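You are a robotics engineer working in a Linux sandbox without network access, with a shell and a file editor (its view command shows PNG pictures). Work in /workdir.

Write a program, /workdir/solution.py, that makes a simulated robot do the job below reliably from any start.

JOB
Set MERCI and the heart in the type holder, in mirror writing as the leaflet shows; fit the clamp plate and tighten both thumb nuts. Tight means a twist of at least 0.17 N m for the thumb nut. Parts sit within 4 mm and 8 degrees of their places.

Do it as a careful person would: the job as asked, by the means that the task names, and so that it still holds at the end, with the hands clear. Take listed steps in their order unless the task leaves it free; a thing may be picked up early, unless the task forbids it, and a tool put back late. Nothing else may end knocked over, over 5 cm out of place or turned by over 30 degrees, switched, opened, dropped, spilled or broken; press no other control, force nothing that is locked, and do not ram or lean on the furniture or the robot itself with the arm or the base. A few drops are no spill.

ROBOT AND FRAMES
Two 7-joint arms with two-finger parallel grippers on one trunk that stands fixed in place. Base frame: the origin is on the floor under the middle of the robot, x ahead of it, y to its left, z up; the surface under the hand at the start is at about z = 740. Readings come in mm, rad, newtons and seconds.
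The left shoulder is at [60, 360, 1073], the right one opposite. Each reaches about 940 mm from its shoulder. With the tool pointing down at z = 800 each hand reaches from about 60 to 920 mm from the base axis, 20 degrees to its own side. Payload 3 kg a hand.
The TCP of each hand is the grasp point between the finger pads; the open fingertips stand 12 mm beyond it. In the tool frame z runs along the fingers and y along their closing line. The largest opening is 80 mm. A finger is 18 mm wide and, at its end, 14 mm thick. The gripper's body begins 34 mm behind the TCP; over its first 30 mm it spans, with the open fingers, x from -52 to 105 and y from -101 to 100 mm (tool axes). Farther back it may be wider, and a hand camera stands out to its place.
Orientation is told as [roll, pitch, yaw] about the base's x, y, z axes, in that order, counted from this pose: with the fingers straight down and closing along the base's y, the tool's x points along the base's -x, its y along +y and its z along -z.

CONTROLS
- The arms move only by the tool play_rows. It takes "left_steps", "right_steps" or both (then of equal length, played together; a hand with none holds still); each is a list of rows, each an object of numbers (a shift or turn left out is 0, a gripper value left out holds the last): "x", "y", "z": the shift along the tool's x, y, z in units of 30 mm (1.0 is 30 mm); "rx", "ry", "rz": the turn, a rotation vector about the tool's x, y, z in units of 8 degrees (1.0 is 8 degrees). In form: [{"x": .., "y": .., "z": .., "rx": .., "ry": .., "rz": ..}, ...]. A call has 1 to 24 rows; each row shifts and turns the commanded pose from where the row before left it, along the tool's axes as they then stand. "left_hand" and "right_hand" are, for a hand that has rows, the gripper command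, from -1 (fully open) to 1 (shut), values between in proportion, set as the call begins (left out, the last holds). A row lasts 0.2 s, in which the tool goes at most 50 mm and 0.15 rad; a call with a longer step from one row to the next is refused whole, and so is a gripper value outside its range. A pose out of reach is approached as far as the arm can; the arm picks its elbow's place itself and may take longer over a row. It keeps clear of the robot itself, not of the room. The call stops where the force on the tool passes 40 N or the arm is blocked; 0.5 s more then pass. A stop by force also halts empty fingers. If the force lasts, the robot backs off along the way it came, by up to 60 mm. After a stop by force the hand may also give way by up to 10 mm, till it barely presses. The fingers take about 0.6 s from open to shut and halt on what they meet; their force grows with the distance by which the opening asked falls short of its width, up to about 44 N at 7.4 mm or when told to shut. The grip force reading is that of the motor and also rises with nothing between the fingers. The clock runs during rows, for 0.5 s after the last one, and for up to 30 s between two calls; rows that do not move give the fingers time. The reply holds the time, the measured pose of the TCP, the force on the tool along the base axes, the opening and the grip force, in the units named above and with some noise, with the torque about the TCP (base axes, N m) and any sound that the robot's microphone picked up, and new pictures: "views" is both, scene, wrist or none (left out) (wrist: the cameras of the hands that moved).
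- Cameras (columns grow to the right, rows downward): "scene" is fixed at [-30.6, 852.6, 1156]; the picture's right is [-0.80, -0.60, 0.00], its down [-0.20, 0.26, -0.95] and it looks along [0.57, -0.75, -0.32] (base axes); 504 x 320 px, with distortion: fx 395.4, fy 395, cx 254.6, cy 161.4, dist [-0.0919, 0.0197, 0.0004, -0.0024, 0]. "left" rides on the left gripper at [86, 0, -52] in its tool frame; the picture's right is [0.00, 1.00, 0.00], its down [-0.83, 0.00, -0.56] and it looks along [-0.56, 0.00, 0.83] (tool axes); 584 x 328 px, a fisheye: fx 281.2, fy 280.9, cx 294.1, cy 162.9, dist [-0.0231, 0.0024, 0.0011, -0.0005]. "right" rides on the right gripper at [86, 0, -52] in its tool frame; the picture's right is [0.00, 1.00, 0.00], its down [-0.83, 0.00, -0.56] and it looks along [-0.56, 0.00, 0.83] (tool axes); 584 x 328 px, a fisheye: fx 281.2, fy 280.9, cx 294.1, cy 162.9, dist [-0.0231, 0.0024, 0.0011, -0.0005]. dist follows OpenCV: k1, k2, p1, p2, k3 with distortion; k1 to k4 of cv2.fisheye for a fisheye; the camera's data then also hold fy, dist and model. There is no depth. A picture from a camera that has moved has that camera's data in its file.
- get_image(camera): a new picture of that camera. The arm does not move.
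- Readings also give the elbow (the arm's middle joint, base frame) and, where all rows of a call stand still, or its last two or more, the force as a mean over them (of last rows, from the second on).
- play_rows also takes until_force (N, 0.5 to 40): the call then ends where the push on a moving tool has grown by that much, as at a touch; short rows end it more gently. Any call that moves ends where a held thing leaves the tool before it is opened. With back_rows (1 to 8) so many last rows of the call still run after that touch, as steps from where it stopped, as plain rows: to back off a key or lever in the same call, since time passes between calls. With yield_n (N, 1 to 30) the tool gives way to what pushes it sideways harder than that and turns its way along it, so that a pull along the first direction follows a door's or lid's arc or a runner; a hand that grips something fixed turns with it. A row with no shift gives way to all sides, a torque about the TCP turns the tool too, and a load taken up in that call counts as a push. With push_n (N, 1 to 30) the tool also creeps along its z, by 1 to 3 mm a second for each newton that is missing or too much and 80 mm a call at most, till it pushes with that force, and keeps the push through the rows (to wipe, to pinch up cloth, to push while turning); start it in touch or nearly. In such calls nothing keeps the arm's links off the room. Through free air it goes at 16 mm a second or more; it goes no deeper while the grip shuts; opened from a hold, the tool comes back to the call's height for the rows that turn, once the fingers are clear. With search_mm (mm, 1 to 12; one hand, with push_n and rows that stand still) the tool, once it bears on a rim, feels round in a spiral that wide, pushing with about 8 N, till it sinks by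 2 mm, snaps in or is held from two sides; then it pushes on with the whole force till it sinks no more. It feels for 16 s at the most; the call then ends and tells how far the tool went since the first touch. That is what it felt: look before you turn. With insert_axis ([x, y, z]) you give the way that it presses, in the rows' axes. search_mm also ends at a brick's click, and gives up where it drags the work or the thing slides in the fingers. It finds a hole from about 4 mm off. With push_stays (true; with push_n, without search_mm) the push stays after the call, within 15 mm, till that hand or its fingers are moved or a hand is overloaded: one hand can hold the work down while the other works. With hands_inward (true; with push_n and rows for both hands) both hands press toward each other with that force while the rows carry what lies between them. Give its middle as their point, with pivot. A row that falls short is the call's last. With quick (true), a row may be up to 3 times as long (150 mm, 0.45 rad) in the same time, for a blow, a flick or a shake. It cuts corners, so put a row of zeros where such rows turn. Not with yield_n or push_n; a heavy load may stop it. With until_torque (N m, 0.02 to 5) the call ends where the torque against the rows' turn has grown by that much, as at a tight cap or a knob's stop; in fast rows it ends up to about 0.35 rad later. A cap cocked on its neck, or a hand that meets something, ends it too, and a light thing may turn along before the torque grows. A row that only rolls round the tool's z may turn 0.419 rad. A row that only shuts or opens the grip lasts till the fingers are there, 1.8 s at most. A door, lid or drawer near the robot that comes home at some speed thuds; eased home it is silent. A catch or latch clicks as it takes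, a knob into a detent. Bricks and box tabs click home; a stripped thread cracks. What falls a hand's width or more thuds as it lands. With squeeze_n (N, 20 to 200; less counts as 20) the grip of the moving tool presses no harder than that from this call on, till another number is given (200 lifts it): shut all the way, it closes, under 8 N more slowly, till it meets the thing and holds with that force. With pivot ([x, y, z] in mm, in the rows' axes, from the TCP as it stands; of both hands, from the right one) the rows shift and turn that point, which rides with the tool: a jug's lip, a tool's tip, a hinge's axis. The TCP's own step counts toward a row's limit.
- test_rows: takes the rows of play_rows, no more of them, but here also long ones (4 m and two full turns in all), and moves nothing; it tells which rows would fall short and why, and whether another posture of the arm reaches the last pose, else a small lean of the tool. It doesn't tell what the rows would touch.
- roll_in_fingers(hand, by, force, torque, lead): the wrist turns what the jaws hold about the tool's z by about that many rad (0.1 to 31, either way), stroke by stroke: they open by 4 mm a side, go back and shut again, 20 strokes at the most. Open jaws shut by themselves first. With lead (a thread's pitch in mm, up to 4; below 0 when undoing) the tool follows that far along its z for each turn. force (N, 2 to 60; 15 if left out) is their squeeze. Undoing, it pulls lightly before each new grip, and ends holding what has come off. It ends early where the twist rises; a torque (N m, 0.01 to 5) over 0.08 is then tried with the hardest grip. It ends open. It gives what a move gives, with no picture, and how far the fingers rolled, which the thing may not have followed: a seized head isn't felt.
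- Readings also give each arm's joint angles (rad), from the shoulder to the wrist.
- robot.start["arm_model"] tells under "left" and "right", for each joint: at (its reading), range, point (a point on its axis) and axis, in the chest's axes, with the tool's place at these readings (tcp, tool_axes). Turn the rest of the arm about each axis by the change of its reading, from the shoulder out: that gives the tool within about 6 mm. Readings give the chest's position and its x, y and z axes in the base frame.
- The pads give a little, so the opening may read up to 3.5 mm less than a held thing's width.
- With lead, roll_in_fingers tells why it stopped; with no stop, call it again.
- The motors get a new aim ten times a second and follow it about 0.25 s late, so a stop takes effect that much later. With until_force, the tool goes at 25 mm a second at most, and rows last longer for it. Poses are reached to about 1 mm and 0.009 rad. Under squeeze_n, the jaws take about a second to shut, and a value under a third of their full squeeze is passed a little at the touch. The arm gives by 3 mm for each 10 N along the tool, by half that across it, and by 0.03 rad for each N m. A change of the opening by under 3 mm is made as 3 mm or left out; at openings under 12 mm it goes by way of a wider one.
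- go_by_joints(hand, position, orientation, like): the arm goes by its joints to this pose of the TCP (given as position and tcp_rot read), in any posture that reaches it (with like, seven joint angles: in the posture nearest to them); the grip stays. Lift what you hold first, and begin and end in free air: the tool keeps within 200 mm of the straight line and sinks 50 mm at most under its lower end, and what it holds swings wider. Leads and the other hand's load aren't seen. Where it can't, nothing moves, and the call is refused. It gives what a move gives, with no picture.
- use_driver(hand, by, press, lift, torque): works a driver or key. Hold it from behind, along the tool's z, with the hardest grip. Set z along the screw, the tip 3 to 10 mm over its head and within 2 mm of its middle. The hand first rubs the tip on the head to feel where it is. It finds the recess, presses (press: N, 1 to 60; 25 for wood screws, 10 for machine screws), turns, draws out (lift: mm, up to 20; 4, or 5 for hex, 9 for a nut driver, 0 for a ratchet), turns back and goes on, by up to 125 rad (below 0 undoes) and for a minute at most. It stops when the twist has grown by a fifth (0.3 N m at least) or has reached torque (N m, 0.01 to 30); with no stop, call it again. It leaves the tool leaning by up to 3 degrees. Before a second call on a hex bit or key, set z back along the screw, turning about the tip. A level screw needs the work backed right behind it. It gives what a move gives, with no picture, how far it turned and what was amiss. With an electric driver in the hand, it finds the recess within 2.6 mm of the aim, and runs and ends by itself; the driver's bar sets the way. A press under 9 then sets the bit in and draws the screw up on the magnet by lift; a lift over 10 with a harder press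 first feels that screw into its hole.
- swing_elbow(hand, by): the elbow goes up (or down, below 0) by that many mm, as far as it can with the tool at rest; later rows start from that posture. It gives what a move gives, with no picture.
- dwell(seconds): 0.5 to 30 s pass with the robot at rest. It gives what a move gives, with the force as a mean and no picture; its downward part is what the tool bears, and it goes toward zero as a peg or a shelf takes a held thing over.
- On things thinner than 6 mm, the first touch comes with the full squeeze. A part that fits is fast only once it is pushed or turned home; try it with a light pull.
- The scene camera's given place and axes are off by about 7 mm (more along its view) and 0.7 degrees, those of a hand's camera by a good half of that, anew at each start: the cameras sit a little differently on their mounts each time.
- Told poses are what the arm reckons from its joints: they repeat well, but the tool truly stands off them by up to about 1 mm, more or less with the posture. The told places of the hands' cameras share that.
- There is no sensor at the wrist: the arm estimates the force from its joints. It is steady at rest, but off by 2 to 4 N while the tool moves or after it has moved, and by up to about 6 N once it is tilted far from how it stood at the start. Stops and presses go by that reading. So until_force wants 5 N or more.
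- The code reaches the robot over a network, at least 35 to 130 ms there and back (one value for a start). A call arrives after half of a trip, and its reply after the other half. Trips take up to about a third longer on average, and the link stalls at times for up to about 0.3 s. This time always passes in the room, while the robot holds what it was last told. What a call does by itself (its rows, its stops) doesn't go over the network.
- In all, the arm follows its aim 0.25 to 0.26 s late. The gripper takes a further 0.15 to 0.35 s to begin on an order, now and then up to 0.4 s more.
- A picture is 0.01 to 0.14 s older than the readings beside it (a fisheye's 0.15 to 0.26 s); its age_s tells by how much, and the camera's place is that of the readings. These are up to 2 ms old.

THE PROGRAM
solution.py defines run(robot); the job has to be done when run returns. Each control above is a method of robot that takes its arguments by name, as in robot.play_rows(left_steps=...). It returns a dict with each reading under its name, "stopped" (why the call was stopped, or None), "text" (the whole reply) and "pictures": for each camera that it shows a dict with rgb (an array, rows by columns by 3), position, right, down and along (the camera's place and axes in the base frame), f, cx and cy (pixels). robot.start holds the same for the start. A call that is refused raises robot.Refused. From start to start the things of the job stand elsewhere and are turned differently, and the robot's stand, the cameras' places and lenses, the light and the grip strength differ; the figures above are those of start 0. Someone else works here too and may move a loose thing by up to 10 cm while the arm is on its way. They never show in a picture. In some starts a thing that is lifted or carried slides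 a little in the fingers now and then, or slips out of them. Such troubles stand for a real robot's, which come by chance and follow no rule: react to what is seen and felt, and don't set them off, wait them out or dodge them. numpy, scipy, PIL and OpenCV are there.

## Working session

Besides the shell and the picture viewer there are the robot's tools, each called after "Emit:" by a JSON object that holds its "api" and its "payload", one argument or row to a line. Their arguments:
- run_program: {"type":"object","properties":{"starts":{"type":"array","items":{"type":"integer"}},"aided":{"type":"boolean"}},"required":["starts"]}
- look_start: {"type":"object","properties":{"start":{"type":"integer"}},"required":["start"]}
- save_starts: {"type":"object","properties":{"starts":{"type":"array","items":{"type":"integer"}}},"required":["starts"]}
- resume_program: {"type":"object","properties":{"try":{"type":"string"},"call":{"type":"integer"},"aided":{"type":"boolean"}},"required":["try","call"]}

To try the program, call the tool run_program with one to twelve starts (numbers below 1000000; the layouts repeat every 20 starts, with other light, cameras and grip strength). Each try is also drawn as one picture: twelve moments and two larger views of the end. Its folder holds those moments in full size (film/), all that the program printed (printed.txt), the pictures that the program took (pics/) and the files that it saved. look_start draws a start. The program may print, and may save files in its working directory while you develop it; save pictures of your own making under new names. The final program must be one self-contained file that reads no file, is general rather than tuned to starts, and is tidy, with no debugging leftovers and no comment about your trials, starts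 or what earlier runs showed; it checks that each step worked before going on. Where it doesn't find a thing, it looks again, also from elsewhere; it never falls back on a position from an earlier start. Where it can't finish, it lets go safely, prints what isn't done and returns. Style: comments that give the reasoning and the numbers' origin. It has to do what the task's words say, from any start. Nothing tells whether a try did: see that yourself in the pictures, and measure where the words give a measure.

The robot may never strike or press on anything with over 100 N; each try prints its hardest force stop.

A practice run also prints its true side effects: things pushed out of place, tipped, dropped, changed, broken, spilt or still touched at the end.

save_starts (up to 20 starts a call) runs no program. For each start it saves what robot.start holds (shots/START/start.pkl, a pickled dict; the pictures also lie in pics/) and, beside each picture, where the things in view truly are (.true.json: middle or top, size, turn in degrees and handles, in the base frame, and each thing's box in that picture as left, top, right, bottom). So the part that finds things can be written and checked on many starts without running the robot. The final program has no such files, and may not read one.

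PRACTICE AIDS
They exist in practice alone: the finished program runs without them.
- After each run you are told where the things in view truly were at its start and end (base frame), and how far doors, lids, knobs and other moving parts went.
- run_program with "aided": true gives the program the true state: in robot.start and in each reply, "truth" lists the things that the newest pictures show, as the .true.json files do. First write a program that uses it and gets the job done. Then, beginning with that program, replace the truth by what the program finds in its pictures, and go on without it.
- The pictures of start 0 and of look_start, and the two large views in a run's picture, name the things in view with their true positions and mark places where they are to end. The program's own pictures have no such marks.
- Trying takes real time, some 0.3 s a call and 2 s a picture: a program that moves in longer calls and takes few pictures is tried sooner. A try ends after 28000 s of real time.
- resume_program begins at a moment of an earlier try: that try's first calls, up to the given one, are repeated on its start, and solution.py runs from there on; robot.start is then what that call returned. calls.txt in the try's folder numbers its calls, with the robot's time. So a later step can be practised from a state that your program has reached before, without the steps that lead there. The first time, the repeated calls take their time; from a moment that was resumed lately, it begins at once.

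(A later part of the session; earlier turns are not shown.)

```bash
cd /workdir && sed -n 1,340p src/70_job.py
```

```text
# ----------------------------------------------------------------------------- the job

# Waypoints and openings of the left hand, above and in front of the leaflets; the right one mirrors them.
SURVEY = (((410, 400, 1060, 0, 22, 0), 80), ((490, 400, 1070, 0, 0, 0), 20),
          ((490, 130, 1070, 0, 0, 0), 50), ((410, 130, 1060, 0, 22, 0), 30))
SURVEY_SHIFTS = ((0, 0), (-40, 60), (20, -60))
# The stamps stop the open fingers at 42 degrees either way from square to the row.
SWING = 31.0
# Twists in N m. The wrist's estimate is about 0.05 unsure, so the first lies that much above the 0.17 that is
# asked. At about the second the pads slip, which spares the thread.
TIGHT, FIRM = 0.22, 0.34


class Job:
    def __init__(self, robot):
        self.arms = [Arm(robot, "left"), Arm(robot, "right")]
        self.active = None          # the arm that is not parked
        self.bench = None
        self.surveys, self.misses, self.stale = 0, 0, True
        self.carrying = None        # the plan of the part in the hand
        self.failed = []            # the arms and waypoints of picks that went wrong
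        self.efforts = {arm: partial(self.effort, arm) for arm in self.arms}
        self.tight = set()
        self.begun = False          # whether anything has been picked up
        self.homes = {}             # where the spare stamps stood before that

    # -- getting about

    def obstacles(self):
        return self.bench.obstacles() if self.bench else []

    def engage(self, arm):
        """Let one arm work, or none; the other waits at the side."""
        if self.active not in (None, arm):
            self.active.park(self.obstacles())
        self.active = arm

    def effort(self, arm, way):
        """What speaks against an arm's going to a waypoint; a failure there counts against all like it, too."""
        failures = [np.abs(way - failed) for other, failed in self.failed if other is arm]
        repeats = sum(int(off[:3].max() < 60) + int(off.max() < 20) for off in failures)
        return 2 * arm.strain(way) + 0.4 * (arm is not self.active) + abs(way[3] - arm.aim[3]) / 500 + 0.7 * repeats

    def venture(self, arm, path):
        """Follow a path and take a picture. If that fails, the path's end is avoided from then on."""
        self.failed.append((arm, path[-1]))
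        view = arm.follow(path, look=True)
        self.failed.pop()
        return view

    def look_at(self, target, distance, earlier=(), toward=None):
        """A picture of a place: from a given side, else 40 degrees off the earlier ones, else from above."""
        def unfit(side):
            if toward is None and earlier:
                return 15 * sum(max(0, side @ unit(view.origin - target) - 0.77) for view in earlier)
            return 8 * (1 - side @ (UP if toward is None else toward))

        options, yaws, pitches = [], range(-180, 180, 30), (30, 15, 0, -15)
        for arm, yaw, pitch, farther in itertools.product(self.arms, yaws, pitches, (0, 40, 90)):
            pose = arm.viewpoint(target, distance + farther, yaw, pitch)
            options += [(unfit(-(pose @ arm.eye.mount)[:3, 2]) + farther / 60 + 2 * self.effort(arm, way), arm, way)
                        for way in arm.ways_for(pose)]
        obstacles, refusals = self.obstacles(), 0
        for _, arm, way in sorted(options, key=lambda option: option[0]):
            points = arm.points
            if lifted(way, points)[2] == way[2] and arm.clearance([way], obstacles, points) > 0:
                self.engage(arm)
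                path = arm.path_to(way, obstacles)
                if path:
                    return self.venture(arm, path)
                refusals += 1
                if refusals == 12:
                    break
        raise OutOfSight("no hand can get a close look at a thing")

    def close_views(self, target, distance):
        """Two pictures of a place from different sides, or none if it can't be seen."""
        with suppress(OutOfSight):
            view = self.look_at(target, distance + 15)
            return [view, self.look_at(target, distance, [view])]

    # -- finding things

    def survey(self):
        """Eight pictures from high up, from other places each time. The first ones also calibrate the cameras."""
        shift = np.r_[SURVEY_SHIFTS[self.surveys % len(SURVEY_SHIFTS)], 0, 0, 0, 0]
        self.surveys += 1
        self.engage(None)
        views = []
        for arm in self.arms:
            self.engage(arm)
            for way, opening in SURVEY:
                arm.spread(opening)
                views.append(arm.go(arm.mirrored(way + shift), self.obstacles(), look=True))
            arm.calibrated = arm.calibrated or calibrate(arm.eye, views[-len(SURVEY):]) > 0.85
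            if not arm.calibrated:
                raise Trouble(f"the {arm.side} camera does not show the finger pads clearly")
        return views

    def take_stock(self):
        views = self.survey()
        self.bench = self.bench or Bench(views)
        self.bench.views = views
        keep("survey", None, views, None)
        self.find_holder()
        # A thing whose kind is in doubt, or turns up too often, is looked at anew.
        self.bench.loose = [part for part in self.bench.loose
                            if part.hidden or part.named and len(self.having(part.kind)) <= 1 + (part.kind == "nut")]
        self.bench.find_spots()
        if not self.having("plate"):
            self.find_plate()
        self.check_known()
        self.examine_spots()
        self.stale = False

    def having(self, kind):
        return [part for part in self.bench.known if part.kind == kind and (part.named or part not in self.bench.loose)]

    def locate_holder(self, views, hidden=()):
        """Correct the holder's pose, which a push of 4 N shifts."""
        bench = self.bench
        pose, share = bench.fit_holder(views, "plate" in bench.fitted, hidden)
        log("holder", share, step_between(bench.holder, pose) * K)
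        keep("holder", None, views, pose)
        if share < 0.4:
            raise Trouble("the holder is not where it was")
        bench.move_holder(pose)

    def find_holder(self):
        """Find the holder, and see how far the work in it has come."""
        bench = self.bench
        for score, pose in bench.holder_places():
            bench.move_holder(pose)
            views = self.close_views(apply(pose, (0, 0, RIM)), 175)
            if not views:
                continue
            # Whatever is in it, the outer edges are there. Only the short ones show a shift along the slot.
            fits = [bench.fit_holder(views, plated, [ROW.at(pose)], shift)
                    for plated in (False, True) for shift in (0, -8, 8)]
            pose, share = max(fits, key=lambda fit: fit[1])
            log("find holder", share, score, pose[:3, 3], yaw_of(pose))
            keep("holder", None, views, pose)
            # The holder scores 0.65 or more from afar and 0.5 or more from near; other things reach 0.6 and 0.4.
            if share > 0.35 and score + share > 1.1:
                bench.move_holder(pose)
                bench.fitted = {}
                for name in SEATS:
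                    if not self.in_place(name, views) and "plate" not in bench.fitted:
                        break
                return
        raise Trouble("the holder was not found")

    def find_plate(self):
        bench = self.bench
        for pose in bench.plate_places():
            plate = Part("plate", pose)
            plate.views = self.close_views(plate.centre, 185)
            if not plate.views:
                continue
            neighbours = bench.neighbours(plate.centre)
            plate.refit(plate.views, neighbours)
            plate.refit(plate.views, neighbours, ALL)
            flat = Part("plate", rested("plate", plate.pose), plate.views)
            flat.settle((TABLE, BOARD, TABLE + RIB_TOP), neighbours)
            log("plate", plate.likeness, flat.likeness, plate.pose[:3, 3], flat.pose[:3, 3], tilt_of(plate.pose))
            # Its tilt is told to about 2 degrees: it is taken to lean only where that is more or fits clearly better.
            plate = plate if plate.likeness + 0.04 * tilt_of(plate.pose) > flat.likeness + 0.2 else flat
            keep("plate", plate, plate.views, pose, neighbours)
            if plate.likeness > 0.6:
                if plate is flat and abs(plate.bottom - TABLE - RIB_TOP) < 1:
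                    bench.ribs = bench.ribs or [RIBS.at(plate.pose)]
                bench.loose.append(plate)
                return
        raise Trouble("the clamp plate was not found")

    def check_known(self):
        """Look whether things still stand as they did: those that something new may have hit, or after misses all."""
        bench = self.bench
        for part in [part for part in bench.loose if part.kind != "plate"]:
            if self.misses > 1 or any(np.linalg.norm(spot - part.centre) < 60 for spot in bench.spots):
                with suppress(OutOfSight):
                    now = Part(part.kind, part.pose)
                    if not now.refit([self.look_at(part.centre, 150)], bench.neighbours(part.centre, part)) \
                            or apart(now.pose, part.pose) > 3:
                        bench.loose.remove(part)
                        bench.spots.append(part.centre)
                    log("neighbour", part.kind, part in bench.loose, now.likeness, now.marked, now.edges, now.centre - part.centre)

    def examine_spots(self):
        """Look at the spots on the work place, which reaches about 450 mm from the holder, and farther if need be."""
        bench = self.bench

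        def complete():
            unread = sum(part.hidden for part in bench.loose)
            return sum(not self.having(kind) for kind in WORD) <= unread and len(self.having("nut")) >= 2

        def worth_a_look(spot):
            if np.linalg.norm(spot - bench.holder[:3, 3]) < 450 \
                    or any(np.linalg.norm(spot - site) < 30 for site in bench.sites):
                return True
            # A part that was dropped is not among the other things that have lain farther off from the first.
            old = self.begun and self.misses < 3 and chart(bench.first_views, spot[None, None], "yellow")[0, 0] > 0
            return not complete() and not old

        while (spot := next(filter(worth_a_look, bench.spots), None)) is not None:
            self.examine(spot)
        for part in list(bench.loose) if self.misses else ():
            if not complete() and part.kind != "plate":
                self.examine(part.centre)       # what lies right against it makes no spot of its own
        if not complete():
            self.miss("not all stamps and nuts were found")
        for kind in SPARES:
            for part in self.having(kind):
                if tilt_of(part.pose) < 1 and not self.begun:
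                    self.homes[kind] = part.pose

    def miss(self, what):
        """Give up for now; the next search will be more thorough."""
        self.misses += 1
        raise Trouble(what)

    def identify(self, spot):
        """The stamp or nut that is most like what lies at a spot, and whether it fits well enough."""
        views, neighbours = self.close_views(spot, 135), self.bench.neighbours(spot)
        if not views:
            return None, False

        def best_near(place, offset=0):
            part = recognise(views, meeting_point(views, place, neighbours) + offset, neighbours)
            return part, part.settle(self.bench.levels(part.centre), neighbours)

        part, found = best_near(spot)
        plain = found and part.named and tilt_of(part.pose) < 1
        # A thing that leans or fits badly gets two more looks, one that lies gets them at both its ends.
        if not plain and part.likeness > 0.5 and part.centre[2] > TABLE and (part.edges > 0.35 or self.misses):
            axis = part.pose[:3, 2]
            with suppress(OutOfSight):
                for toward in (axis, -axis) if abs(axis[2]) < 0.7 else (None, None):
                    views.append(self.look_at(part.centre, 135, views, toward))
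            part, found = best_near(part.centre)
            # Two things that lie close together make one blot, whose middle is that of neither.
            for offset in circle(12, 0)[1::3] if self.misses else ():
                if not found:
                    part, found = best_near(spot, offset)
        log("examine", spot, part.kind, found, part.likeness, part.marked, part.edges, part.centre, yaw_of(part.pose), tilt_of(part.pose))
        keep("examine", part, views, frame(spot), neighbours)
        return part, found

    def examine(self, spot):
        bench = self.bench
        part, found = self.identify(spot)
        if found:
            bench.loose.append(part)
            bench.sites.append(part.centre)
            bench.spots = [other for other in bench.spots if distance_from(part.boxes(), other) > 6]
        else:
            bench.spots = [other for other in bench.spots if other is not spot]
            if part is None or part.likeness > 0.3:
                bench.clutter.append(spot)

    def in_place(self, name, views):
        """Whether the views show a part at its seat in the holder. If so, it counts as fitted from now on."""
        bench = self.bench
        bench.fitted.pop(name, None)
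        seat = bench.holder @ SEATS[name]
        part = Part(name.split()[0], seat, views)
        if name in WORD:
            # In the row only the faces show clearly.
            patches = [Patch(view, part.centre, ()) for view in views]
            score = partial(marking_match, enough=0.2)
            fits = [climb(score, name, seat @ frame((x, 0, 0)), patches, (0.8, 0.4, 0.2), SLIDING)
                    for x in (0, -2, -6, -9)]
            part.marked, _, part.pose = best_of(fits, 1)[0]
            # Right beside the bright steel a letter matches less well, down to 0.6; in a single view it is known.
            clear = part.named or len(views) == 1 and part.marked > 0.45
        else:
            heights = (0,) if name == "plate" else np.arange(0, NUT_STARTED - NUT_HOME + 1, 2)
            leeway = ON_LEVEL if name == "plate" else np.array([0.3, 0.3, 2, 1e-3, 1e-3, 1e-3])
            part.pose, share = max((align([part.shape], seat @ frame((0, 0, z)), views, leeway, (3, 2), bench.parts())
                                    for z in heights), key=lambda fit: fit[1])
            part.likeness = share
            top = apply(part.pose, circle(7.5, NUT_HEIGHT))
            clear = share > 0.6 if name == "plate" else share > 0.4 and chart(views, top[None], "yellow").mean() > 0.4
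        off = step_between(seat, part.pose)
        log("in place", name, part.likeness, part.marked, off * K)
        keep("place", part, views, seat)
        if clear and np.hypot(*off[:2]) < 3.5 and abs(off[5]) < 0.1:
            bench.fitted[name] = part
        elif name in WORD and part.named and abs(off[1]) < 2 and abs(off[5]) < 0.1:
            # It has dropped into the slot short of its seat, and is to be taken from there.
            bench.loose = [other for other in bench.loose if other.kind != name] + [part]
        return name in bench.fitted

    # -- moving things

    def plan(self, part, goals, **manner):
        """A plan that the robot agrees to, with the arm brought over the part, and the view from there."""
        for _ in range(8):
            plan = best_plan(self.bench, part, goals, self.efforts, **manner)
            if plan is None:
                break
            arm, points = plan.arm, hand_points(plan.opening)
            log("plan", part.kind, manner, arm.side, plan.pick, plan.place, plan.grip[:3, 3])
            self.engage(arm)
            arm.spread(plan.opening)
            start, end = approach(plan.pick, points), approach(plan.place, points)
            across = next(arm.route(start, end, self.obstacles(), points), None)
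            path = across and arm.path_to(start, self.obstacles(), [plan.pick, start] + across + [plan.place])
            if path:
                return plan, self.venture(arm, path)
            self.failed += 2 * [(arm, plan.pick)]
        return None, None

    def pick_up(self, plan, view):
        """Take a part after a last look at it, since it may have been moved meanwhile."""
        arm, part, bench = plan.arm, plan.part, self.bench
        bench.loose.remove(part)
        part.pose = plan.pose
        # A flat view tells distance badly, so then the earlier ones help.
        views = [view] + (part.views if plan.pick[4] < -10 else [])
        free = (1, 1, 0, 0, 0, 0) if part.kind == "nut" else SLIDING
        found = part.refit(views, bench.neighbours(part.centre), free)
        log("last look", part.kind, found, part.likeness, part.marked, part.edges, step_between(plan.pose, part.pose) * K)
        keep("last", part, views, plan.pose)
        if not found or apart(part.pose, plan.pose) > 4:
            raise Trouble(f"the {part.kind} is not where it was")
        self.failed.append((arm, plan.pick))
        plan.pick = waypoint(part.pose @ plan.grip, plan.pick[3])
        arm.move([approach(plan.pick, arm.points)])
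        # The wandering force estimate alone can end a press, so it takes two stops to tell of a touch.
        if all(arm.press(plan.pick, 3.0, 8.0) > 2.5 for _ in range(2)):
            log("bump", arm.where - plan.pick, arm.reading("ft_force"))
            bench.bumps.append(np.r_[plan.pick[:2], apply(arm.pose, arm.points)[:, 2].min()])
            raise Trouble(f"the fingers met something on their way to the {part.kind}")
        arm.spread(0, squeeze_n=200)
        log("grip", arm.gap, plan.width, arm.where - plan.pick)
        if abs(arm.gap - plan.width) > 2.5:
            arm.spread(plan.opening)
```

```bash
cd /workdir && sed -n 340,680p src/70_job.py
```

```text
            arm.spread(plan.opening)
            raise Trouble(f"the fingers did not get the {part.kind}")
        # The pads centre and square the part; along them it stays where it was.
        off = (inverse(plan.grip) @ inverse(part.pose) @ arm.pose)[:3, 3]
        plan.grip = plan.grip @ frame(off * (1, 0, 1))
        arm.load = part.shape.at(inverse(plan.grip))
        self.carrying, self.begun = plan, True
        arm.move([approach(plan.pick, arm.points)], 15.0)
        self.check_hold(arm.rise(2, look=True))

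    def check_hold(self, view):
        """Measure how the part sits in the fingers."""
        plan = self.carrying
        arm, part = plan.arm, plan.part
        # Brass mirrors what is near, so edges tell more than colours.
        shape = part.shape.moved(inverse(plan.grip))
        if part.kind == "plate":
            # It is long enough to show its depth and tilt in one view.
            leeways = [np.array([1.5, 0.3, 1.5, 1e-3, 0.05, 0.02])] * 3
        else:
            # A small part is a little off along the pads, or has slid down them: one view can't tell both at once.
            leeways = [np.array([x, 0.3, z, 1e-3, 1e-3, 1e-3]) for x, z in ((1.5, 0.1), (0.2, 1.5), (0.2, 1.5))]
        fits = [align([shape], arm.pose @ frame((0, 0, z)), [view], leeway) for z, leeway in zip((0, 2, 4), leeways)]
        pose, share = max(fits, key=lambda fit: fit[1] + 0.15 * (fit is fits[0]))
        part.pose = pose @ inverse(plan.grip)
        log("hold", part.kind, share, step_between(arm.pose, pose) * K, arm.gap)
        keep("hold", part, [view], arm.pose @ inverse(plan.grip))
        if share < 0.4 or abs(arm.gap - plan.width) > 2.5 or np.linalg.norm(step_between(arm.pose, pose)[:3]) > 4.5:
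            raise Trouble(f"the {part.kind} has slid in the fingers")
        plan.grip = inverse(part.pose) @ arm.pose
        arm.load = part.shape.at(inverse(plan.grip))

    def release(self):
        plan, self.carrying = self.carrying, None
        plan.arm.load = []
        plan.arm.spread(plan.opening)

    def stagings(self, part, cramped):
        """Lists of poses on the free table for a part: upright, else lying where it can be stood up next."""
        bench, kind = self.bench, part.kind
        places = bench.free_places(part)

        def poses(turn):
            return [frame(place, yaw) @ resting(kind, turn) for place in places for yaw in range(0, 360, 30)]

        if part.named and kind in self.homes:
            yield [self.homes[kind]]
        # Let go at a slant, a thing rocks upright; the narrowest stamp would fall over at 20 degrees, a nut at 65.
        slant = 35 if kind == "nut" else 10
        slants = [frame(**{axis: angle}) for angle in (slant, -slant) for axis in ("pitch", "roll") if kind != "plate"]
        upright = [poses(turn) for turn in [frame()] + slants]
        yield from upright
        # A stamp lies on its side and a nut on its rim; that also rocks back from up to 24 degrees.
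        sideways = [frame(pitch=90) @ frame(yaw=spin) for spin in range(0, 360, 90)]
        for turn in {"plate": [], "nut": [frame(pitch=angle) for angle in (90, 100)]}.get(kind, sideways):
            if best_plan(bench, part, poses(turn), self.efforts, cramped=cramped):
                # A stamp can't be stood up from behind: its face has to point roughly at the robot or sideways.
                yield [pose for pose in poses(turn)[:60] if pose[0, 2] < 0.6
                       and any(best_plan(bench, Part(kind, pose), goals, self.efforts) for goals in upright)]

    def stage(self, part):
        """Move a part that can't go straight into the holder to a free place."""
        for cramped, goals in ((cramped, goals) for cramped in (False, True) for goals in self.stagings(part, cramped)):
            plan, view = self.plan(part, goals, cramped=cramped)
            if plan:
                break
        else:
            self.bench.loose.remove(part)
            self.miss(f"no hand can take the {part.kind}")
        self.pick_up(plan, view)
        arm = plan.arm
        self.check_hold(arm.go(lifted(plan.place, arm.points, 2), self.obstacles(), look=True))
        place = waypoint(plan.goal @ plan.grip, plan.place[3])
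        arm.move([raised(place, 12)], 10.0)
        if arm.press(raised(place, -1.5)) > 5:
            raise Trouble(f"something is in the way where the {part.kind} was to go")
        self.release()
        arm.rise()
        self.failed.pop()
        if part.kind == "plate":
            raise Trouble("the plate had to be moved")
        self.bench.spots.insert(0, Part(part.kind, plan.goal).centre)
        self.examine_spots()

    def fetch(self, kind, seats):
        """Pick a part up in a grip that suits one of its seats in the holder, and tell which seat."""
        bench = self.bench
        for part in list(bench.loose):
            if part.kind != kind and HEAD.at(bench.holder).distance(part.centre) < 16 and part.bottom > BOARD + 3:
                self.stage(part)        # it has fallen into the holder or onto it
        for _ in range(5):
            parts = sorted((part for part in self.having(kind) if part in bench.loose), key=lambda part: -part.marked)
            for part in parts:
                plan, view = self.plan(part, [bench.holder @ seat for seat in seats], fine=True)
                if plan:
                    self.pick_up(plan, view)
                    return inverse(bench.holder) @ plan.goal
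            if not parts and kind in WIDTHS:
                parts = sorted((part for part in bench.loose if part.hidden),
                               key=lambda part: abs(WIDTHS[part.kind] - WIDTHS[kind]))
            if not parts:
                self.miss(f"the {kind} was not found")
            self.stage(parts[0])
        raise Trouble(f"the {kind} could not be brought into a good grip")

    def insert(self, seat, entries):
        """Bring the part in the hand down into a seat in the holder.

        Its way leads through narrow places; each is given by its height over the seat and by how far along
        the slot the part is best off the seat there. Where it sticks, the robot presses a little
        harder, and only then feels for the way in, since that can drag the holder along.
        """
        plan, bench = self.carrying, self.bench
        arm = plan.arm

        def way(height, along=0.0):
            return waypoint(bench.holder @ frame((along, 0, height)) @ seat @ plan.grip, plan.place[3])

        # The plate or a nut would hide an end of the holder, so with them the camera looks from beside the row.
        above = lifted(way(0, entries[0][1]), arm.points, 8)
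        asides = {"plate": (-50, 50, 0), "nut": (-30, 30, 0)}.get(plan.part.kind, (0,))
        goals = [above + np.r_[bench.holder[:3, 1] * aside, 0, 0, 0] for aside in asides]
        path = next(filter(None, (arm.path_to(goal, self.obstacles(), [above]) for goal in goals)), None)
        if path is None:
            raise Trouble(f"the {arm.side} arm has no free way")
        view = arm.follow(path, look=True)
        self.check_hold(view)
        self.locate_holder([view], plan.part.boxes(1.0))
        over = way(entries[0][0] + 4, entries[0][1])
        arm.move([np.r_[over[:2], arm.aim[2], over[3:]], over], 10.0)
        for (height, along), (deeper, _) in zip(entries, entries[1:] + [(-3.5, 0)]):
            arm.move([np.r_[way(0, along)[:2], arm.aim[2], way(0)[3:]]])
            for force, feeling in ((6, False), (10, False), (6, True)):
                if feeling:
                    arm.play([{}] * 3, push_n=9, search_mm=3)
                    log("search", arm.reply["stopped"], arm.reply["text"].split("\n")[-3:-2])
                    arm.aim = arm.where
                arm.press(np.r_[arm.aim[:2], way(deeper + 2)[2], arm.aim[3:]], 1.5, force)
                short = arm.where[2] - way(max(0, deeper + 2))[2]
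                log("press", plan.part.kind, force, height, short, (inverse(bench.holder @ seat) @ arm.pose @ inverse(plan.grip))[:3, 3], arm.reading("ft_force"))
                if short < 2:
                    break
            else:
                raise Trouble(f"the {plan.part.kind} did not go in")

    def leave(self, name):
        """Let go of the part in its seat, and see that it is there."""
        plan, bench = self.carrying, self.bench
        arm, part = plan.arm, plan.part
        # Feeling its way in, the part may have dragged the holder along.
        dragged = np.r_[(arm.pose @ inverse(plan.grip) - bench.holder @ SEATS[name])[:2, 3], 0]
        self.release()
        view = arm.rise(25, look=True)
        bench.move_holder(frame(dragged) @ bench.holder)
        if name == "plate":
            bench.fitted[name] = part
        self.locate_holder([view], [] if name == "plate" else part.shape.at(bench.holder @ SEATS[name], 1.0))
        if not self.in_place(name, [view]):
            raise Trouble(f"the {part.kind} does not sit right")
        self.failed.pop()

    # -- the steps

    def set_stamp(self, name):
        """Each stamp goes in 6 mm off the one before and is slid up to it; the last one takes the gap that is left."""
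        last = name == WORD[-1]
        entry = frame((0 if last else -6, 0, 0)) @ SEATS[name]
        self.fetch(name, [entry])
        self.insert(entry, [(LETTER_TOP, -2.5 * last), (RIM - SLOT_FLOOR, 0)])
        arm = self.carrying.arm
        if not last:
            reached = (inverse(self.bench.holder @ SEATS[name]) @ arm.pose @ inverse(self.carrying.grip))[0, 3]
            arm.move([raised(arm.where, 0.5)])
            # A millimetre too far only shifts the holder, and makes sure that the row is closed.
            arm.press(arm.aim + np.r_[self.bench.holder[:3, 0] * (1.2 - reached), 0, 0, 0], 1.0)
        self.leave(name)

    def fit_plate(self, name):
        """The window passes over the letters, which are packed toward +x, before the holes meet the studs."""
        seat = self.fetch(name, [SEATS[name] @ frame(yaw=yaw) for yaw in (0, 180)])
        self.insert(seat, [(SLOT_FLOOR + LETTER_TOP - RIM, 0.7), (STUD_TIP - RIM, 0)])
        self.leave(name)

    def start_nut(self, name):
        seat = self.fetch("nut", [SEATS[name] @ frame((0, 0, NUT_STARTED - NUT_HOME), flip + yaw)
                                  for yaw in (0, 20, -20) for flip in (0, 180)])
        self.insert(seat, [(STUD_TIP - NUT_STARTED, 0)])
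        self.leave(name)
        self.tight.discard(name)
        nut = self.bench.fitted[name]
        if nut.bottom < TABLE + NUT_HOME + 2.5:
            # It has slid right over the thread, so it is upside down after all.
            nut.pose = nut.pose @ NUT_FLIP
            self.bench.loose.append(self.bench.fitted.pop(name))
            self.stage(nut)

    def straddle(self, name):
        """Bring open fingers down round a nut on its stud, square to the row. Returns the arm and that waypoint."""
        bench = self.bench
        points = hand_points(2 * NUT_RADIUS + PLAY)

        def pose(flip):
            return bench.holder @ SEATS[name] @ frame((0, 0, FINGERTIP + 2.5), flip) @ FINGERS_DOWN

        options = [(sum(self.effort(arm, turned(way, by)) for by in (-SWING, SWING)), arm, flip, way)
                   for arm in self.arms for flip in (0, 180) for way in arm.ways_for(pose(flip))]
        for cost, arm, flip, way in sorted(options, key=lambda option: option[0]):
            sweep = [turned(way, by) for by in np.linspace(-SWING, SWING, 5)]
            if cost == np.inf or arm.clearance(sweep, bench.obstacles(bench.fitted[name], 0.0), points) < 0:
                continue
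            self.engage(arm)
            arm.spread(2 * NUT_RADIUS + PLAY)
            path = arm.path_to(raised(way, 35), self.obstacles(), sweep)
            if path:
                self.nut_height(name, self.venture(arm, path))
                way = waypoint(pose(flip), way[3])
                arm.move([raised(way, 30)])
                if arm.press(way, 3.0, 8.0) > 2:
                    self.failed.append((arm, turned(way, SWING)))
                    raise Trouble("the fingers met something on their way to a nut")
                return arm, way
        raise Trouble("no hand can turn a nut there")

    def nut_height(self, name, view):
        """See that a nut is on its stud, and tell how far above the plate."""
        self.locate_holder([view])
        if not self.in_place(name, [view]):
            raise Trouble("a nut is not on its stud")
        return self.bench.fitted[name].bottom - TABLE - NUT_HOME

    def stroke(self, arm, way, torque):
        """Turn a straddled nut clockwise as far as the row of stamps allows, and tell whether a torque was reached."""
        arm.move([turned(way, SWING)])
        stopped = arm.call("roll_in_fingers", hand=arm.side, by=np.radians(2 * SWING),
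                           force=30, torque=torque, lead=PITCH)
        log("roll", torque, bool(stopped), arm.where - way, nut_yaw(arm, way, stopped or torque == FIRM))
        arm.aim, arm.opening = arm.where, None
        arm.spread(2 * NUT_RADIUS + PLAY)
        if stopped and "torque asked for" not in stopped:
            raise Trouble(f"turning a nut ended early ({stopped})")
        return bool(stopped)

    def tighten(self, name):
        """Turn a nut, stroke by stroke, till it is down on the plate and withstands the torque."""
        # The 6 mm of thread take about 38 strokes.
        for _ in range(4):
            arm, way = self.straddle(name)
            tight = any(self.stroke(arm, way, TIGHT) for _ in range(15))
            if tight:
                # A single reading may be a peak. Harder strokes give a margin, and a last one is the test.
                for _ in range(4):
                    self.stroke(arm, way, FIRM)
                tight = self.stroke(arm, way, TIGHT)
            arm.move([way])
            height = self.nut_height(name, arm.move([raised(way, 35)], 15.0, look=True))
            if tight and height < 2.5:
                self.tight.add(name)
                return
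        raise Trouble("a nut did not become tight")

    # -- the whole

    def let_go(self):
        """After trouble: put what the hand still holds back where it came from, and clear the table."""
        arm, plan = self.active, self.carrying
        if plan and arm.gap > 5:
            arm.rise(10)
            arm.go(lifted(plan.pick, arm.points, 10), self.obstacles())
            arm.press(raised(plan.pick, -1), 2.0)
        if plan:
            self.release()
        elif arm and arm.opening == 0:
            arm.spread(arm.gap + PLAY, squeeze_n=200)
        if arm:
            arm.rise(10)

    def strays(self):
        """The spare stamps that a falling part has knocked over or aside; one that hides its face may be among them."""
        unread = [part for part in self.bench.loose if part.hidden] if self.homes else []
        return [part for kind, home in self.homes.items() for part in self.having(kind) or unread
                if apart(part.pose, home) > 30 or turn_between(part.pose, home) > 20]

    def remaining(self):
        """The steps that are still to do, in their order: (what, method, the part or its name)."""
        fitted = self.bench.fitted if self.bench else {}
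        steps = [(f"set the stamp {name}", self.set_stamp, name) for name in WORD]
        steps += [("fit the clamp plate", self.fit_plate, "plate")]
        steps += [(f"put thumb {name} on its stud", self.start_nut, name) for name in NUTS]
        steps = [step for step in steps if step[2] not in fitted]
        steps += [(f"tighten thumb {name}", self.tighten, name)
                  for name in NUTS if name not in self.tight or name not in fitted]
        return steps + [("put a spare stamp back", self.stage, part) for part in self.strays()]

    def work(self):
        # The hands start somewhere over the table: first up, above the leaflets, then aside.
        for arm in self.arms:
            arm.move([np.r_[arm.aim[:2], PARKED[2], arm.aim[3:]]])
            arm.park([])
        attempts = Counter()
        while self.remaining():
            what, step, name = self.remaining()[0]
            if attempts[what] == 10:
                return
            try:
                if self.stale:
                    self.let_go()
                    self.take_stock()
                    continue
                log("STEP", what)
                step(name)
            except FAULTS as trouble:
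                print(f"Trying to {what}: {trouble}.")
                self.stale = True
            attempts[what] += 1

    def finish(self):
        """Leave the hands empty and at the sides."""
        for _ in range(3):
            try:
                self.let_go()
                return self.engage(None)
            except FAULTS as trouble:
                print(f"Clearing the hands: {trouble}.")


def run(robot):
    job = Job(robot)
    try:
        job.work()
    except FAULTS as trouble:
        print(f"Giving up: {trouble}.")
    job.finish()
    left = [step[0] for step in job.remaining()]
    print("Not done: " + "; ".join(left) + "." if left else "Done: the type is set and clamped.")
```

```bash
cd /workdir && cat src/10_geometry.py src/30_things.py src/debug.py; cat dev/mock.py dev/sub.py
```

```text
"""Set MERCI and the heart in the type holder, fit the clamp plate and tighten both thumb nuts.

The hand cameras survey the table from above and then look at each thing from near, where its known shape
is fitted to the pictures. Every part is looked at again before it is gripped, in the fingers and in its
seat. After any trouble the table is surveyed anew, and the work goes on from what is found there.
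"""
import copy
import itertools
from collections import Counter
from contextlib import suppress
from functools import cache, cached_property, lru_cache, partial

import cv2
import numpy as np
from scipy.optimize import least_squares
from scipy.spatial.transform import Rotation

# Lengths are in mm and angles in degrees, unless a name or a comment says otherwise.
TABLE = 740.0
UP = np.array([0.0, 0.0, 1.0])


class Trouble(Exception):
    """A step did not work out; the caller may look again and retry."""


class Stalled(Trouble):
    """An arm has come to a joint's stop without touching anything."""


class OutOfSight(Trouble):
    """No hand's camera can get near a place."""


# A fit may also break down on a picture that shows nothing of what was expected.
FAULTS = (Trouble, ValueError, cv2.error)


# ----------------------------------------------------------------------------- frames and boxes

def frame(position=(0, 0, 0), yaw=0.0, pitch=0.0, roll=0.0):
    """4 x 4 pose: turned about x, then y, then z, then shifted."""
    pose = np.eye(4)
    pose[:3, :3] = Rotation.from_euler("xyz", [roll, pitch, yaw], degrees=True).as_matrix()
    pose[:3, 3] = position
    return pose


def nudge(step):
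    """The small motion given by a shift and a rotation vector (rad)."""
    pose = np.eye(4)
    pose[:3, :3] = cv2.Rodrigues(np.array(step[3:6], float))[0]
    pose[:3, 3] = step[:3]
    return pose


def inverse(pose):
    back = np.eye(4)
    back[:3, :3] = pose[:3, :3].T
    back[:3, 3] = -pose[:3, 3] @ pose[:3, :3]
    return back


def apply(pose, points):
    return np.asarray(points, float) @ pose[:3, :3].T + pose[:3, 3]


def unit(v):
    return v / (np.linalg.norm(v, axis=-1, keepdims=True) + 1e-12)


def wrap(angle, period=360.0):
    return (angle + period / 2) % period - period / 2


def tilt_of(pose):
    return np.degrees(np.arccos(np.clip(pose[2, 2], -1, 1)))


def turn_between(a, b):
    return np.degrees(np.arccos(np.clip((np.sum(a[:3, :3] * b[:3, :3]) - 1) / 2, -1, 1)))


def apart(a, b):
    """Distance over the table between two poses."""
    return np.hypot(*(a[:2, 3] - b[:2, 3]))


FINGERS_DOWN = np.diag([-1.0, 1.0, -1.0, 1.0])


def tool_frame(way):
    """Pose of a waypoint (x, y, z, yaw, pitch, roll). A positive pitch lifts the camera's side."""
    return frame(way[:3], *way[3:]) @ FINGERS_DOWN


def waypoint(pose, near_yaw=0.0):
    """The reverse of tool_frame. The yaw counts on past half a turn, as the wrist joint does."""
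    roll, pitch, yaw = Rotation.from_matrix((pose @ FINGERS_DOWN)[:3, :3]).as_euler("xyz", degrees=True)
    return np.r_[pose[:3, 3], near_yaw + wrap(yaw - near_yaw), pitch, roll]


class Box:
    """A box given by its extents along the axes of a pose."""

    def __init__(self, x, y, z, pose=None):
        self.low, self.high = np.array([x, y, z], float).T
        self.pose = np.eye(4) if pose is None else pose
        self.half = (self.high - self.low) / 2
        self.centre = apply(self.pose, (self.high + self.low) / 2)

    def at(self, pose, grown=0.0):
        return type(self)(*np.c_[self.low - grown, self.high + grown], pose @ self.pose)

    def corners(self):
        return apply(self.pose, list(itertools.product(*np.c_[self.low, self.high])))

    def surface(self, spacing):
        ticks = [np.linspace(a, b, int(np.ceil((b - a) / spacing)) + 1) for a, b in zip(self.low, self.high)]
        points = np.stack(np.meshgrid(*ticks), -1).reshape(-1, 3)
        return apply(self.pose, points[((points == self.low) | (points == self.high)).any(1)])

    def distance(self, points):
        """Signed distance of points from the box, negative inside."""
        out = np.abs((points - self.centre) @ self.pose[:3, :3]) - self.half
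        return np.linalg.norm(np.maximum(out, 0), axis=-1) + np.minimum(out.max(-1), 0)

    def hides(self, eye, points):
        """Whether the box stands between the eye and each point."""
        start = (eye - self.centre) @ self.pose[:3, :3]
        along = (points - eye) @ self.pose[:3, :3] + 1e-9
        a, b = (-self.half - start) / along, (self.half - start) / along
        enter, leave = np.minimum(a, b).max(-1), np.maximum(a, b).min(-1)
        return (enter < leave) & (leave > 0) & (enter < 1)


def distance_from(boxes, points):
    return np.min([box.distance(points) for box in boxes] + [np.full(np.shape(points)[:-1], np.inf)], 0)


# ----------------------------------------------------------------------------- the things

# All sizes were measured in close pictures and by touch. Every frame has its origin in the thing's underside.


class Steel(Box):
    """A piece that can't be taken for a stamp, except where it is as black as a stamp's face."""


# The holder: x runs along the slot, y toward the handle.
SLOT_LENGTH, SLOT_FLOOR, RIM, STUD_X, STUD_TIP = 96.0, 12.0, 19.5, 68.5, 35.0
HEAD = Steel((-86, 86), (-23.75, 23.75), (0, RIM))      # its body as a whole
HANDLE = [Box((-4, 4), (23, 55), (6, 14)), Box((-10, 10), (50, 126), (0, 20))]
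HOLDER = Shape([Box((-86, 86), (-23.75, 23.75), (0, SLOT_FLOOR)), *HANDLE]
               + [Box((-86, 86), y, (0, RIM)) for y in ((-23.75, -12.9), (12.9, 23.75))]
               + [Box(x, (-23.75, 23.75), (0, RIM)) for x in ((-86, -48.1), (48.1, 86))]
               + [Box((x - 3, x + 3), (-3, 3), (RIM, STUD_TIP)) for x in (-STUD_X, STUD_X)],
               [rectangle(86, 23.75, RIM), rectangle(48.1, 12.9, RIM)]
               + [[(x, -23.75, 0), (x, 23.75, 0)] for x in (-86, 86)]
               + [circle(2.6, STUD_TIP, x) for x in (-STUD_X, STUD_X)])
ROW = Box((-50, 50), (-14, 14), (SLOT_FLOOR, 41))       # round the slot and the stamps in it
HOLDER_PATTERN = {
    "other": ([(-86, 86, -23, 23)], [(-86, 86, 27, 42), (-86, 86, -42, -27), (-110, -89, -30, 30), (89, 110, -30, 30)]),
    "brown": ([(-7, 7, 58, 120)], [(-26, -14, 58, 120), (14, 26, 58, 120)])}

PLATE_THICKNESS, RIB_TOP = 5.0, 14.0
PLATE = Shape([Steel((-84, 84), y, (0, PLATE_THICKNESS)) for y in ((10, 20), (-20, -10))]
              + [Steel(x, (-20, 20), (0, PLATE_THICKNESS)) for x in ((-84, -48.5), (48.5, 84))],
              [line for z in (0, PLATE_THICKNESS) for line in (rectangle(84, 20, z), rectangle(48.5, 10, z)[::-1])],
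              dark=True)
RIBS = Box((-60, 60), (-32, 32), (-RIB_TOP, -1))     # round the two that carry it on its rest
# The plate is black, but grey where it mirrors a lamp.
PLATE_PATTERN = dict.fromkeys(("dark", "grey"), (
    [(-84, 84, 10, 20), (-84, 84, -20, -10), (-84, -49, -10, 10), (49, 84, -10, 10)],
    [(-44, 44, -6, 6), (-84, 84, 25, 33), (-84, 84, -33, -25), (-100, -88, -20, 20), (88, 100, -20, 20)]))

# A leaflet is an A3 sheet that leans back on a stand; its frame lies in the middle of its lower edge.
SHEET = frame(roll=63.2)
LEAFLET = Shape([Box((-210, 210), (0, 297), (-130, 0), SHEET)],
                [apply(SHEET, [(-210, 200, 0), (-210, 0, 0), (210, 0, 0), (210, 200, 0)])], 8.0)
LEAFLET_PATTERN = {"paper": ([(-210, 210, 3, 24)], [(-210, 210, -20, -3), (-240, -214, 0, 24), (214, 240, 0, 24)])}


def pads(gap):
    """The edges of the black finger pads that the hand's own camera sees, in tool axes."""
    lines = []
    for side in (1, -1):
        for line in ([(8.8, 9.4, -3.5), (8.8, 9.3, 9)], [(8.8, 8, 9.9), (8.8, 2.5, 9.8)],
                     [(-9.2, 2.5, -4.9), (-9.2, 8, -4.9)]):
            lines.append([(x, side * (gap / 2 + y), z) for x, y, z in line][::side])
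    return Shape([], lines, 1.0, dark=True)


def calibrate(eye, views):
    """Correct a camera's mount by the finger pads in its views, and tell what share of their edges fits.

    This ties the camera to the true fingers, which is what counts for gripping and fitting. It takes two
    different openings to tell the pads' distance from how much blur widens them.
    """
    best, best_mount = 0.0, eye.told
    # The told mount is off by up to 9 mm, which is 25 px at the pads: so the fit may need another beginning.
    for shift in sorted(itertools.product((-10, -5, 0, 5, 10), repeat=3), key=np.linalg.norm):
        eye.mount = eye.told @ frame(shift)
        for reach in (14, 10, 7, 5, 4, 3, 2, 2):
            # The turn, up to 0.6 degrees, is freed once the pads are near; they don't show that about the closing line.
            leeway = np.r_[5, 5, 5, 1e-5, [0.004 if reach < 6 else 1e-5] * 2, 0.5]
            found = [Edges(pads(view.gap), view.tool, view, reach, on_hand=True) for view in views]
            terms = [(np.c_[e.by_mount, np.ones(e.count)], e, 0.6 * reach) for e in found]
            eye.mount = eye.mount @ nudge(solve(terms, np.r_[step_between(eye.told, eye.mount), 0], leeway))
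        if agreement(found) > best:
            best, best_mount = agreement(found), eye.mount
        if best > 0.95:
            break
    eye.mount = best_mount
    return best

import pickle, time
K = np.r_[1, 1, 1, 57.3, 57.3, 57.3]
KEPT = []
def yaw_of(pose): return np.degrees(np.arctan2(pose[1, 0], pose[0, 0]))
T0 = time.time()
MAX_TROUBLES = 16
MAX_REAL = 4500
DROP_RATE, MAX_DROPS, DROP_SEED = 0, 3, 3
STOP_AT = None
FAKE = (0, 0)
class Abort(Exception): pass
def fmt(a):
    if isinstance(a, (float, np.floating)): return "%.2f" % a
    if isinstance(a, np.ndarray): return "[" + " ".join("%.1f" % v for v in a.ravel()) + "]"
    return str(a)
def log(*a):
    with open("log.txt", "a") as f: f.write("%4d %5.0f " % (ROBOT.n, ROBOT.t) + " ".join(map(fmt, a)) + "\n")
    if a[0] == "STEP" and STOP_AT and a[1].startswith(STOP_AT): raise Abort
_view_init = View.__init__
def _init(self, eye, tool, gap, picture):
    _view_init(self, eye, tool, gap, picture)
    self.i, self.truth = ROBOT.pics - 1, ROBOT.last.get("truth")
    self.n, self.side = ROBOT.n, [k for k, p in ROBOT.last["pictures"].items() if p is picture][0]
View.__init__ = _init
def keep(tag, part, views, ref, boxes=()):
    KEPT.append(dict(tag=tag, n=ROBOT.n, kind=part and part.kind, pose=part and part.pose.copy(), ref=ref, boxes=[(b.low, b.high, b.pose) for b in boxes],
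                     views=[dict(i=v.i, truth=v.truth, n=v.n, side=v.side, tool=v.tool, gap=v.gap, eye=dict(v.eye.__dict__)) for v in views]))
class Spy:
    pics = 0
    def __init__(self, robot): self.r, self.n, self.t, self.troubles, self.spent = robot, 0, 0, 0, 0
    drops, plan, count = 0, None, 0
    def inject(self, f, name, k):
        """practice only: let go of a carried part at a random row"""
        plan = JOB.carrying
        if not DROP_RATE or plan is None or name != "play_rows" or JOB.stale: return f(**k)
        if plan is not self.plan:
            self.plan = plan
            self.count = int(self.rng.integers(1, 26)) if self.rng.random() < DROP_RATE and self.drops < MAX_DROPS else 10 ** 6
        side = plan.arm.side; rows = k[side + "_steps"]
        if "until_force" in k or "push_n" in k: self.count = 10 ** 6
        if self.count > len(rows):
            self.count -= len(rows); return f(**k)
        f(**{side + "_steps": rows[:self.count]}); self.count = 10 ** 6; self.drops += 1
        r = f(**{side + "_steps": [{}], side + "_hand": 1 - (plan.width + 5) / 40})
        log("INJECTED DROP", plan.part.kind, np.array(r[side + "_position"]), "holder frame", apply(inverse(JOB.bench.holder), r[side + "_position"]))
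        r = f(**{side + "_steps": [{}], side + "_hand": 1}); self.n += 2
        return dict(r, stopped="injected drop")
    def __getattr__(self, name):
        f = getattr(self.r, name)
        if name in ("start", "Refused"): return f
        def g(**k):
            self.n += 1
            if time.time() - T0 > MAX_REAL: raise Abort
            t0 = time.time(); r = self.inject(f, name, k); self.spent += time.time() - t0
            self.t = r.get("t", self.t) or self.t; self.last = r; self.pics += len(r.get('pictures') or ())
            if name == "test_rows" and "fall short" in r["text"]: log("   test:", list(k)[0][:5], r["text"][:300].replace("\n", " "))
            if r.get("stopped") and "until_force" not in k: log("   stopped:", name, r["stopped"])
            for l in r['text'].split('\n'):
                if 'sound' in l or 'heard' in l: log('   SOUND', l)
            return r
        return g
_job_init = Job.__init__
def _jinit(self, robot):
    global JOB
    JOB = self; _job_init(self, robot)
Job.__init__ = _jinit
class fake: place, count, mode = None, 0, 0
_oriented, _release = oriented, Job.release
def oriented(pose, views):
    pose = _oriented(pose, views)
    if fake.count < fake.mode and (fake.place is None or np.hypot(*(pose[:2, 3] - fake.place)) < 30):
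        fake.place = pose[:2, 3]; log("FAKE FLIP"); return pose @ NUT_FLIP
    return pose
def _rel(self):
    plan = self.carrying
    if plan.part.kind == "nut" and apart(plan.goal, self.bench.holder) > 90: fake.place = plan.goal[:2, 3]; fake.count += 1
    _release(self)
Job.release = _rel
def nut_yaw(arm, way, want):
    if not want: return ""
    r = ROBOT.r.get_image(camera=arm.side); ROBOT.pics += 1; ROBOT.n += 1
    T = r.get("truth") or []
    nuts = [t["yaw"] for t in T if "nut" in t["name"] and np.hypot(*(np.array(t["centre"][:2]) - way[:2])) < 20]
    holder = [t["yaw"] for t in T if "holder" in t["name"]]
    return "NUT %s holder %s" % (nuts, holder)
_finish = Job.finish
RECHECK = True
def _fin(self):
    if RECHECK and len(self.tight) == 2:
        for name in NUTS:
            log("RECHECK", name); arm, way = self.straddle(name); log("before", nut_yaw(arm, way, True))
            for _ in range(3): self.stroke(arm, way, FIRM)
            arm.move([way]); arm.move([raised(way, 35)], 15.0)
    _finish(self)
Job.finish = _fin
_run, _print = run, print
def print(*a):
    _print(*a); log("PRINT", *a)
    ROBOT.troubles += a[0].startswith("Trying")
    if ROBOT.troubles >= MAX_TROUBLES: raise Abort
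def run(robot):
    global ROBOT
    ROBOT = Spy(robot)
    ROBOT.rng = np.random.default_rng([DROP_SEED, int(abs(robot.start["left_position"][0]) * 10), int(robot.start["pictures"]["left"]["f"] * 100)])
    fake.mode = int(ROBOT.rng.choice(FAKE))
    try: _run(ROBOT)
    except Abort: _print("ABORTED")
    finally:
        import resource; log("real time", time.time() - T0, "in calls", ROBOT.spent, "MB", resource.getrusage(resource.RUSAGE_SELF).ru_maxrss // 1000)
        pickle.dump(KEPT, open("kept.pkl", "wb"))
from kept import *
import time
np.set_printoptions(suppress=True,precision=1,linewidth=200)
class FakeRobot:
    def __init__(s,n): s.start=pickle.load(open('/workdir/shots/%d/start.pkl'%n,'rb'))
def job_of(run,which=0):
    K=kept(run); J=S.Job(FakeRobot(int(run.split('start')[1])%20))
    V=[k for k in K if k['tag']=='survey'][which]['V']; J.bench=S.Bench(V); J.bench.holder=[k for k in K if k['tag']=='holder'][0]['ref']
    for a in J.arms: a.aim=a.mirrored(S.PARKED)
    return J,K
def lying(kind,rest,place,yaw):
    pose=S.rested(kind,S.frame((0,0,750),yaw)@rest); p=S.Part(kind,pose); p.pose=S.frame((place[0]-p.centre[0],place[1]-p.centre[1],740-p.bottom))@pose; return p
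def state(run,n):
    """Job and Bench as they were at call n (roughly)"""
    K=[k for k in kept(run) if k['n']<=n]; J=S.Job(FakeRobot(int(run.split('start')[1])%20))
    J.bench=B=S.Bench([k for k in K if k['tag']=='survey'][0]['V']); B.views=[k for k in K if k['tag']=='survey'][-1]['V']
    B.holder=[k for k in K if k['tag']=='holder'][-1]['ref']
    for a in J.arms: a.aim=a.mirrored(S.PARKED)
    return J,B,K
def part_of(k):
    p=S.Part(k['kind'],k['pose'],k['V']); p.marked=0.9; return p
def sub(f,a,b,n=1):
    f='/workdir/src/'+f; s=open(f).read(); assert a in s,(f,a); open(f,'w').write(s.replace(a,b,n))
def between(f,a,b,new):
    """replace from the start of a up to the start of b"""
    f='/workdir/src/'+f; s=open(f).read(); i=s.index(a); j=s.index(b,i+1) if b else len(s); open(f,'w').write(s[:i]+new+s[j:])
```

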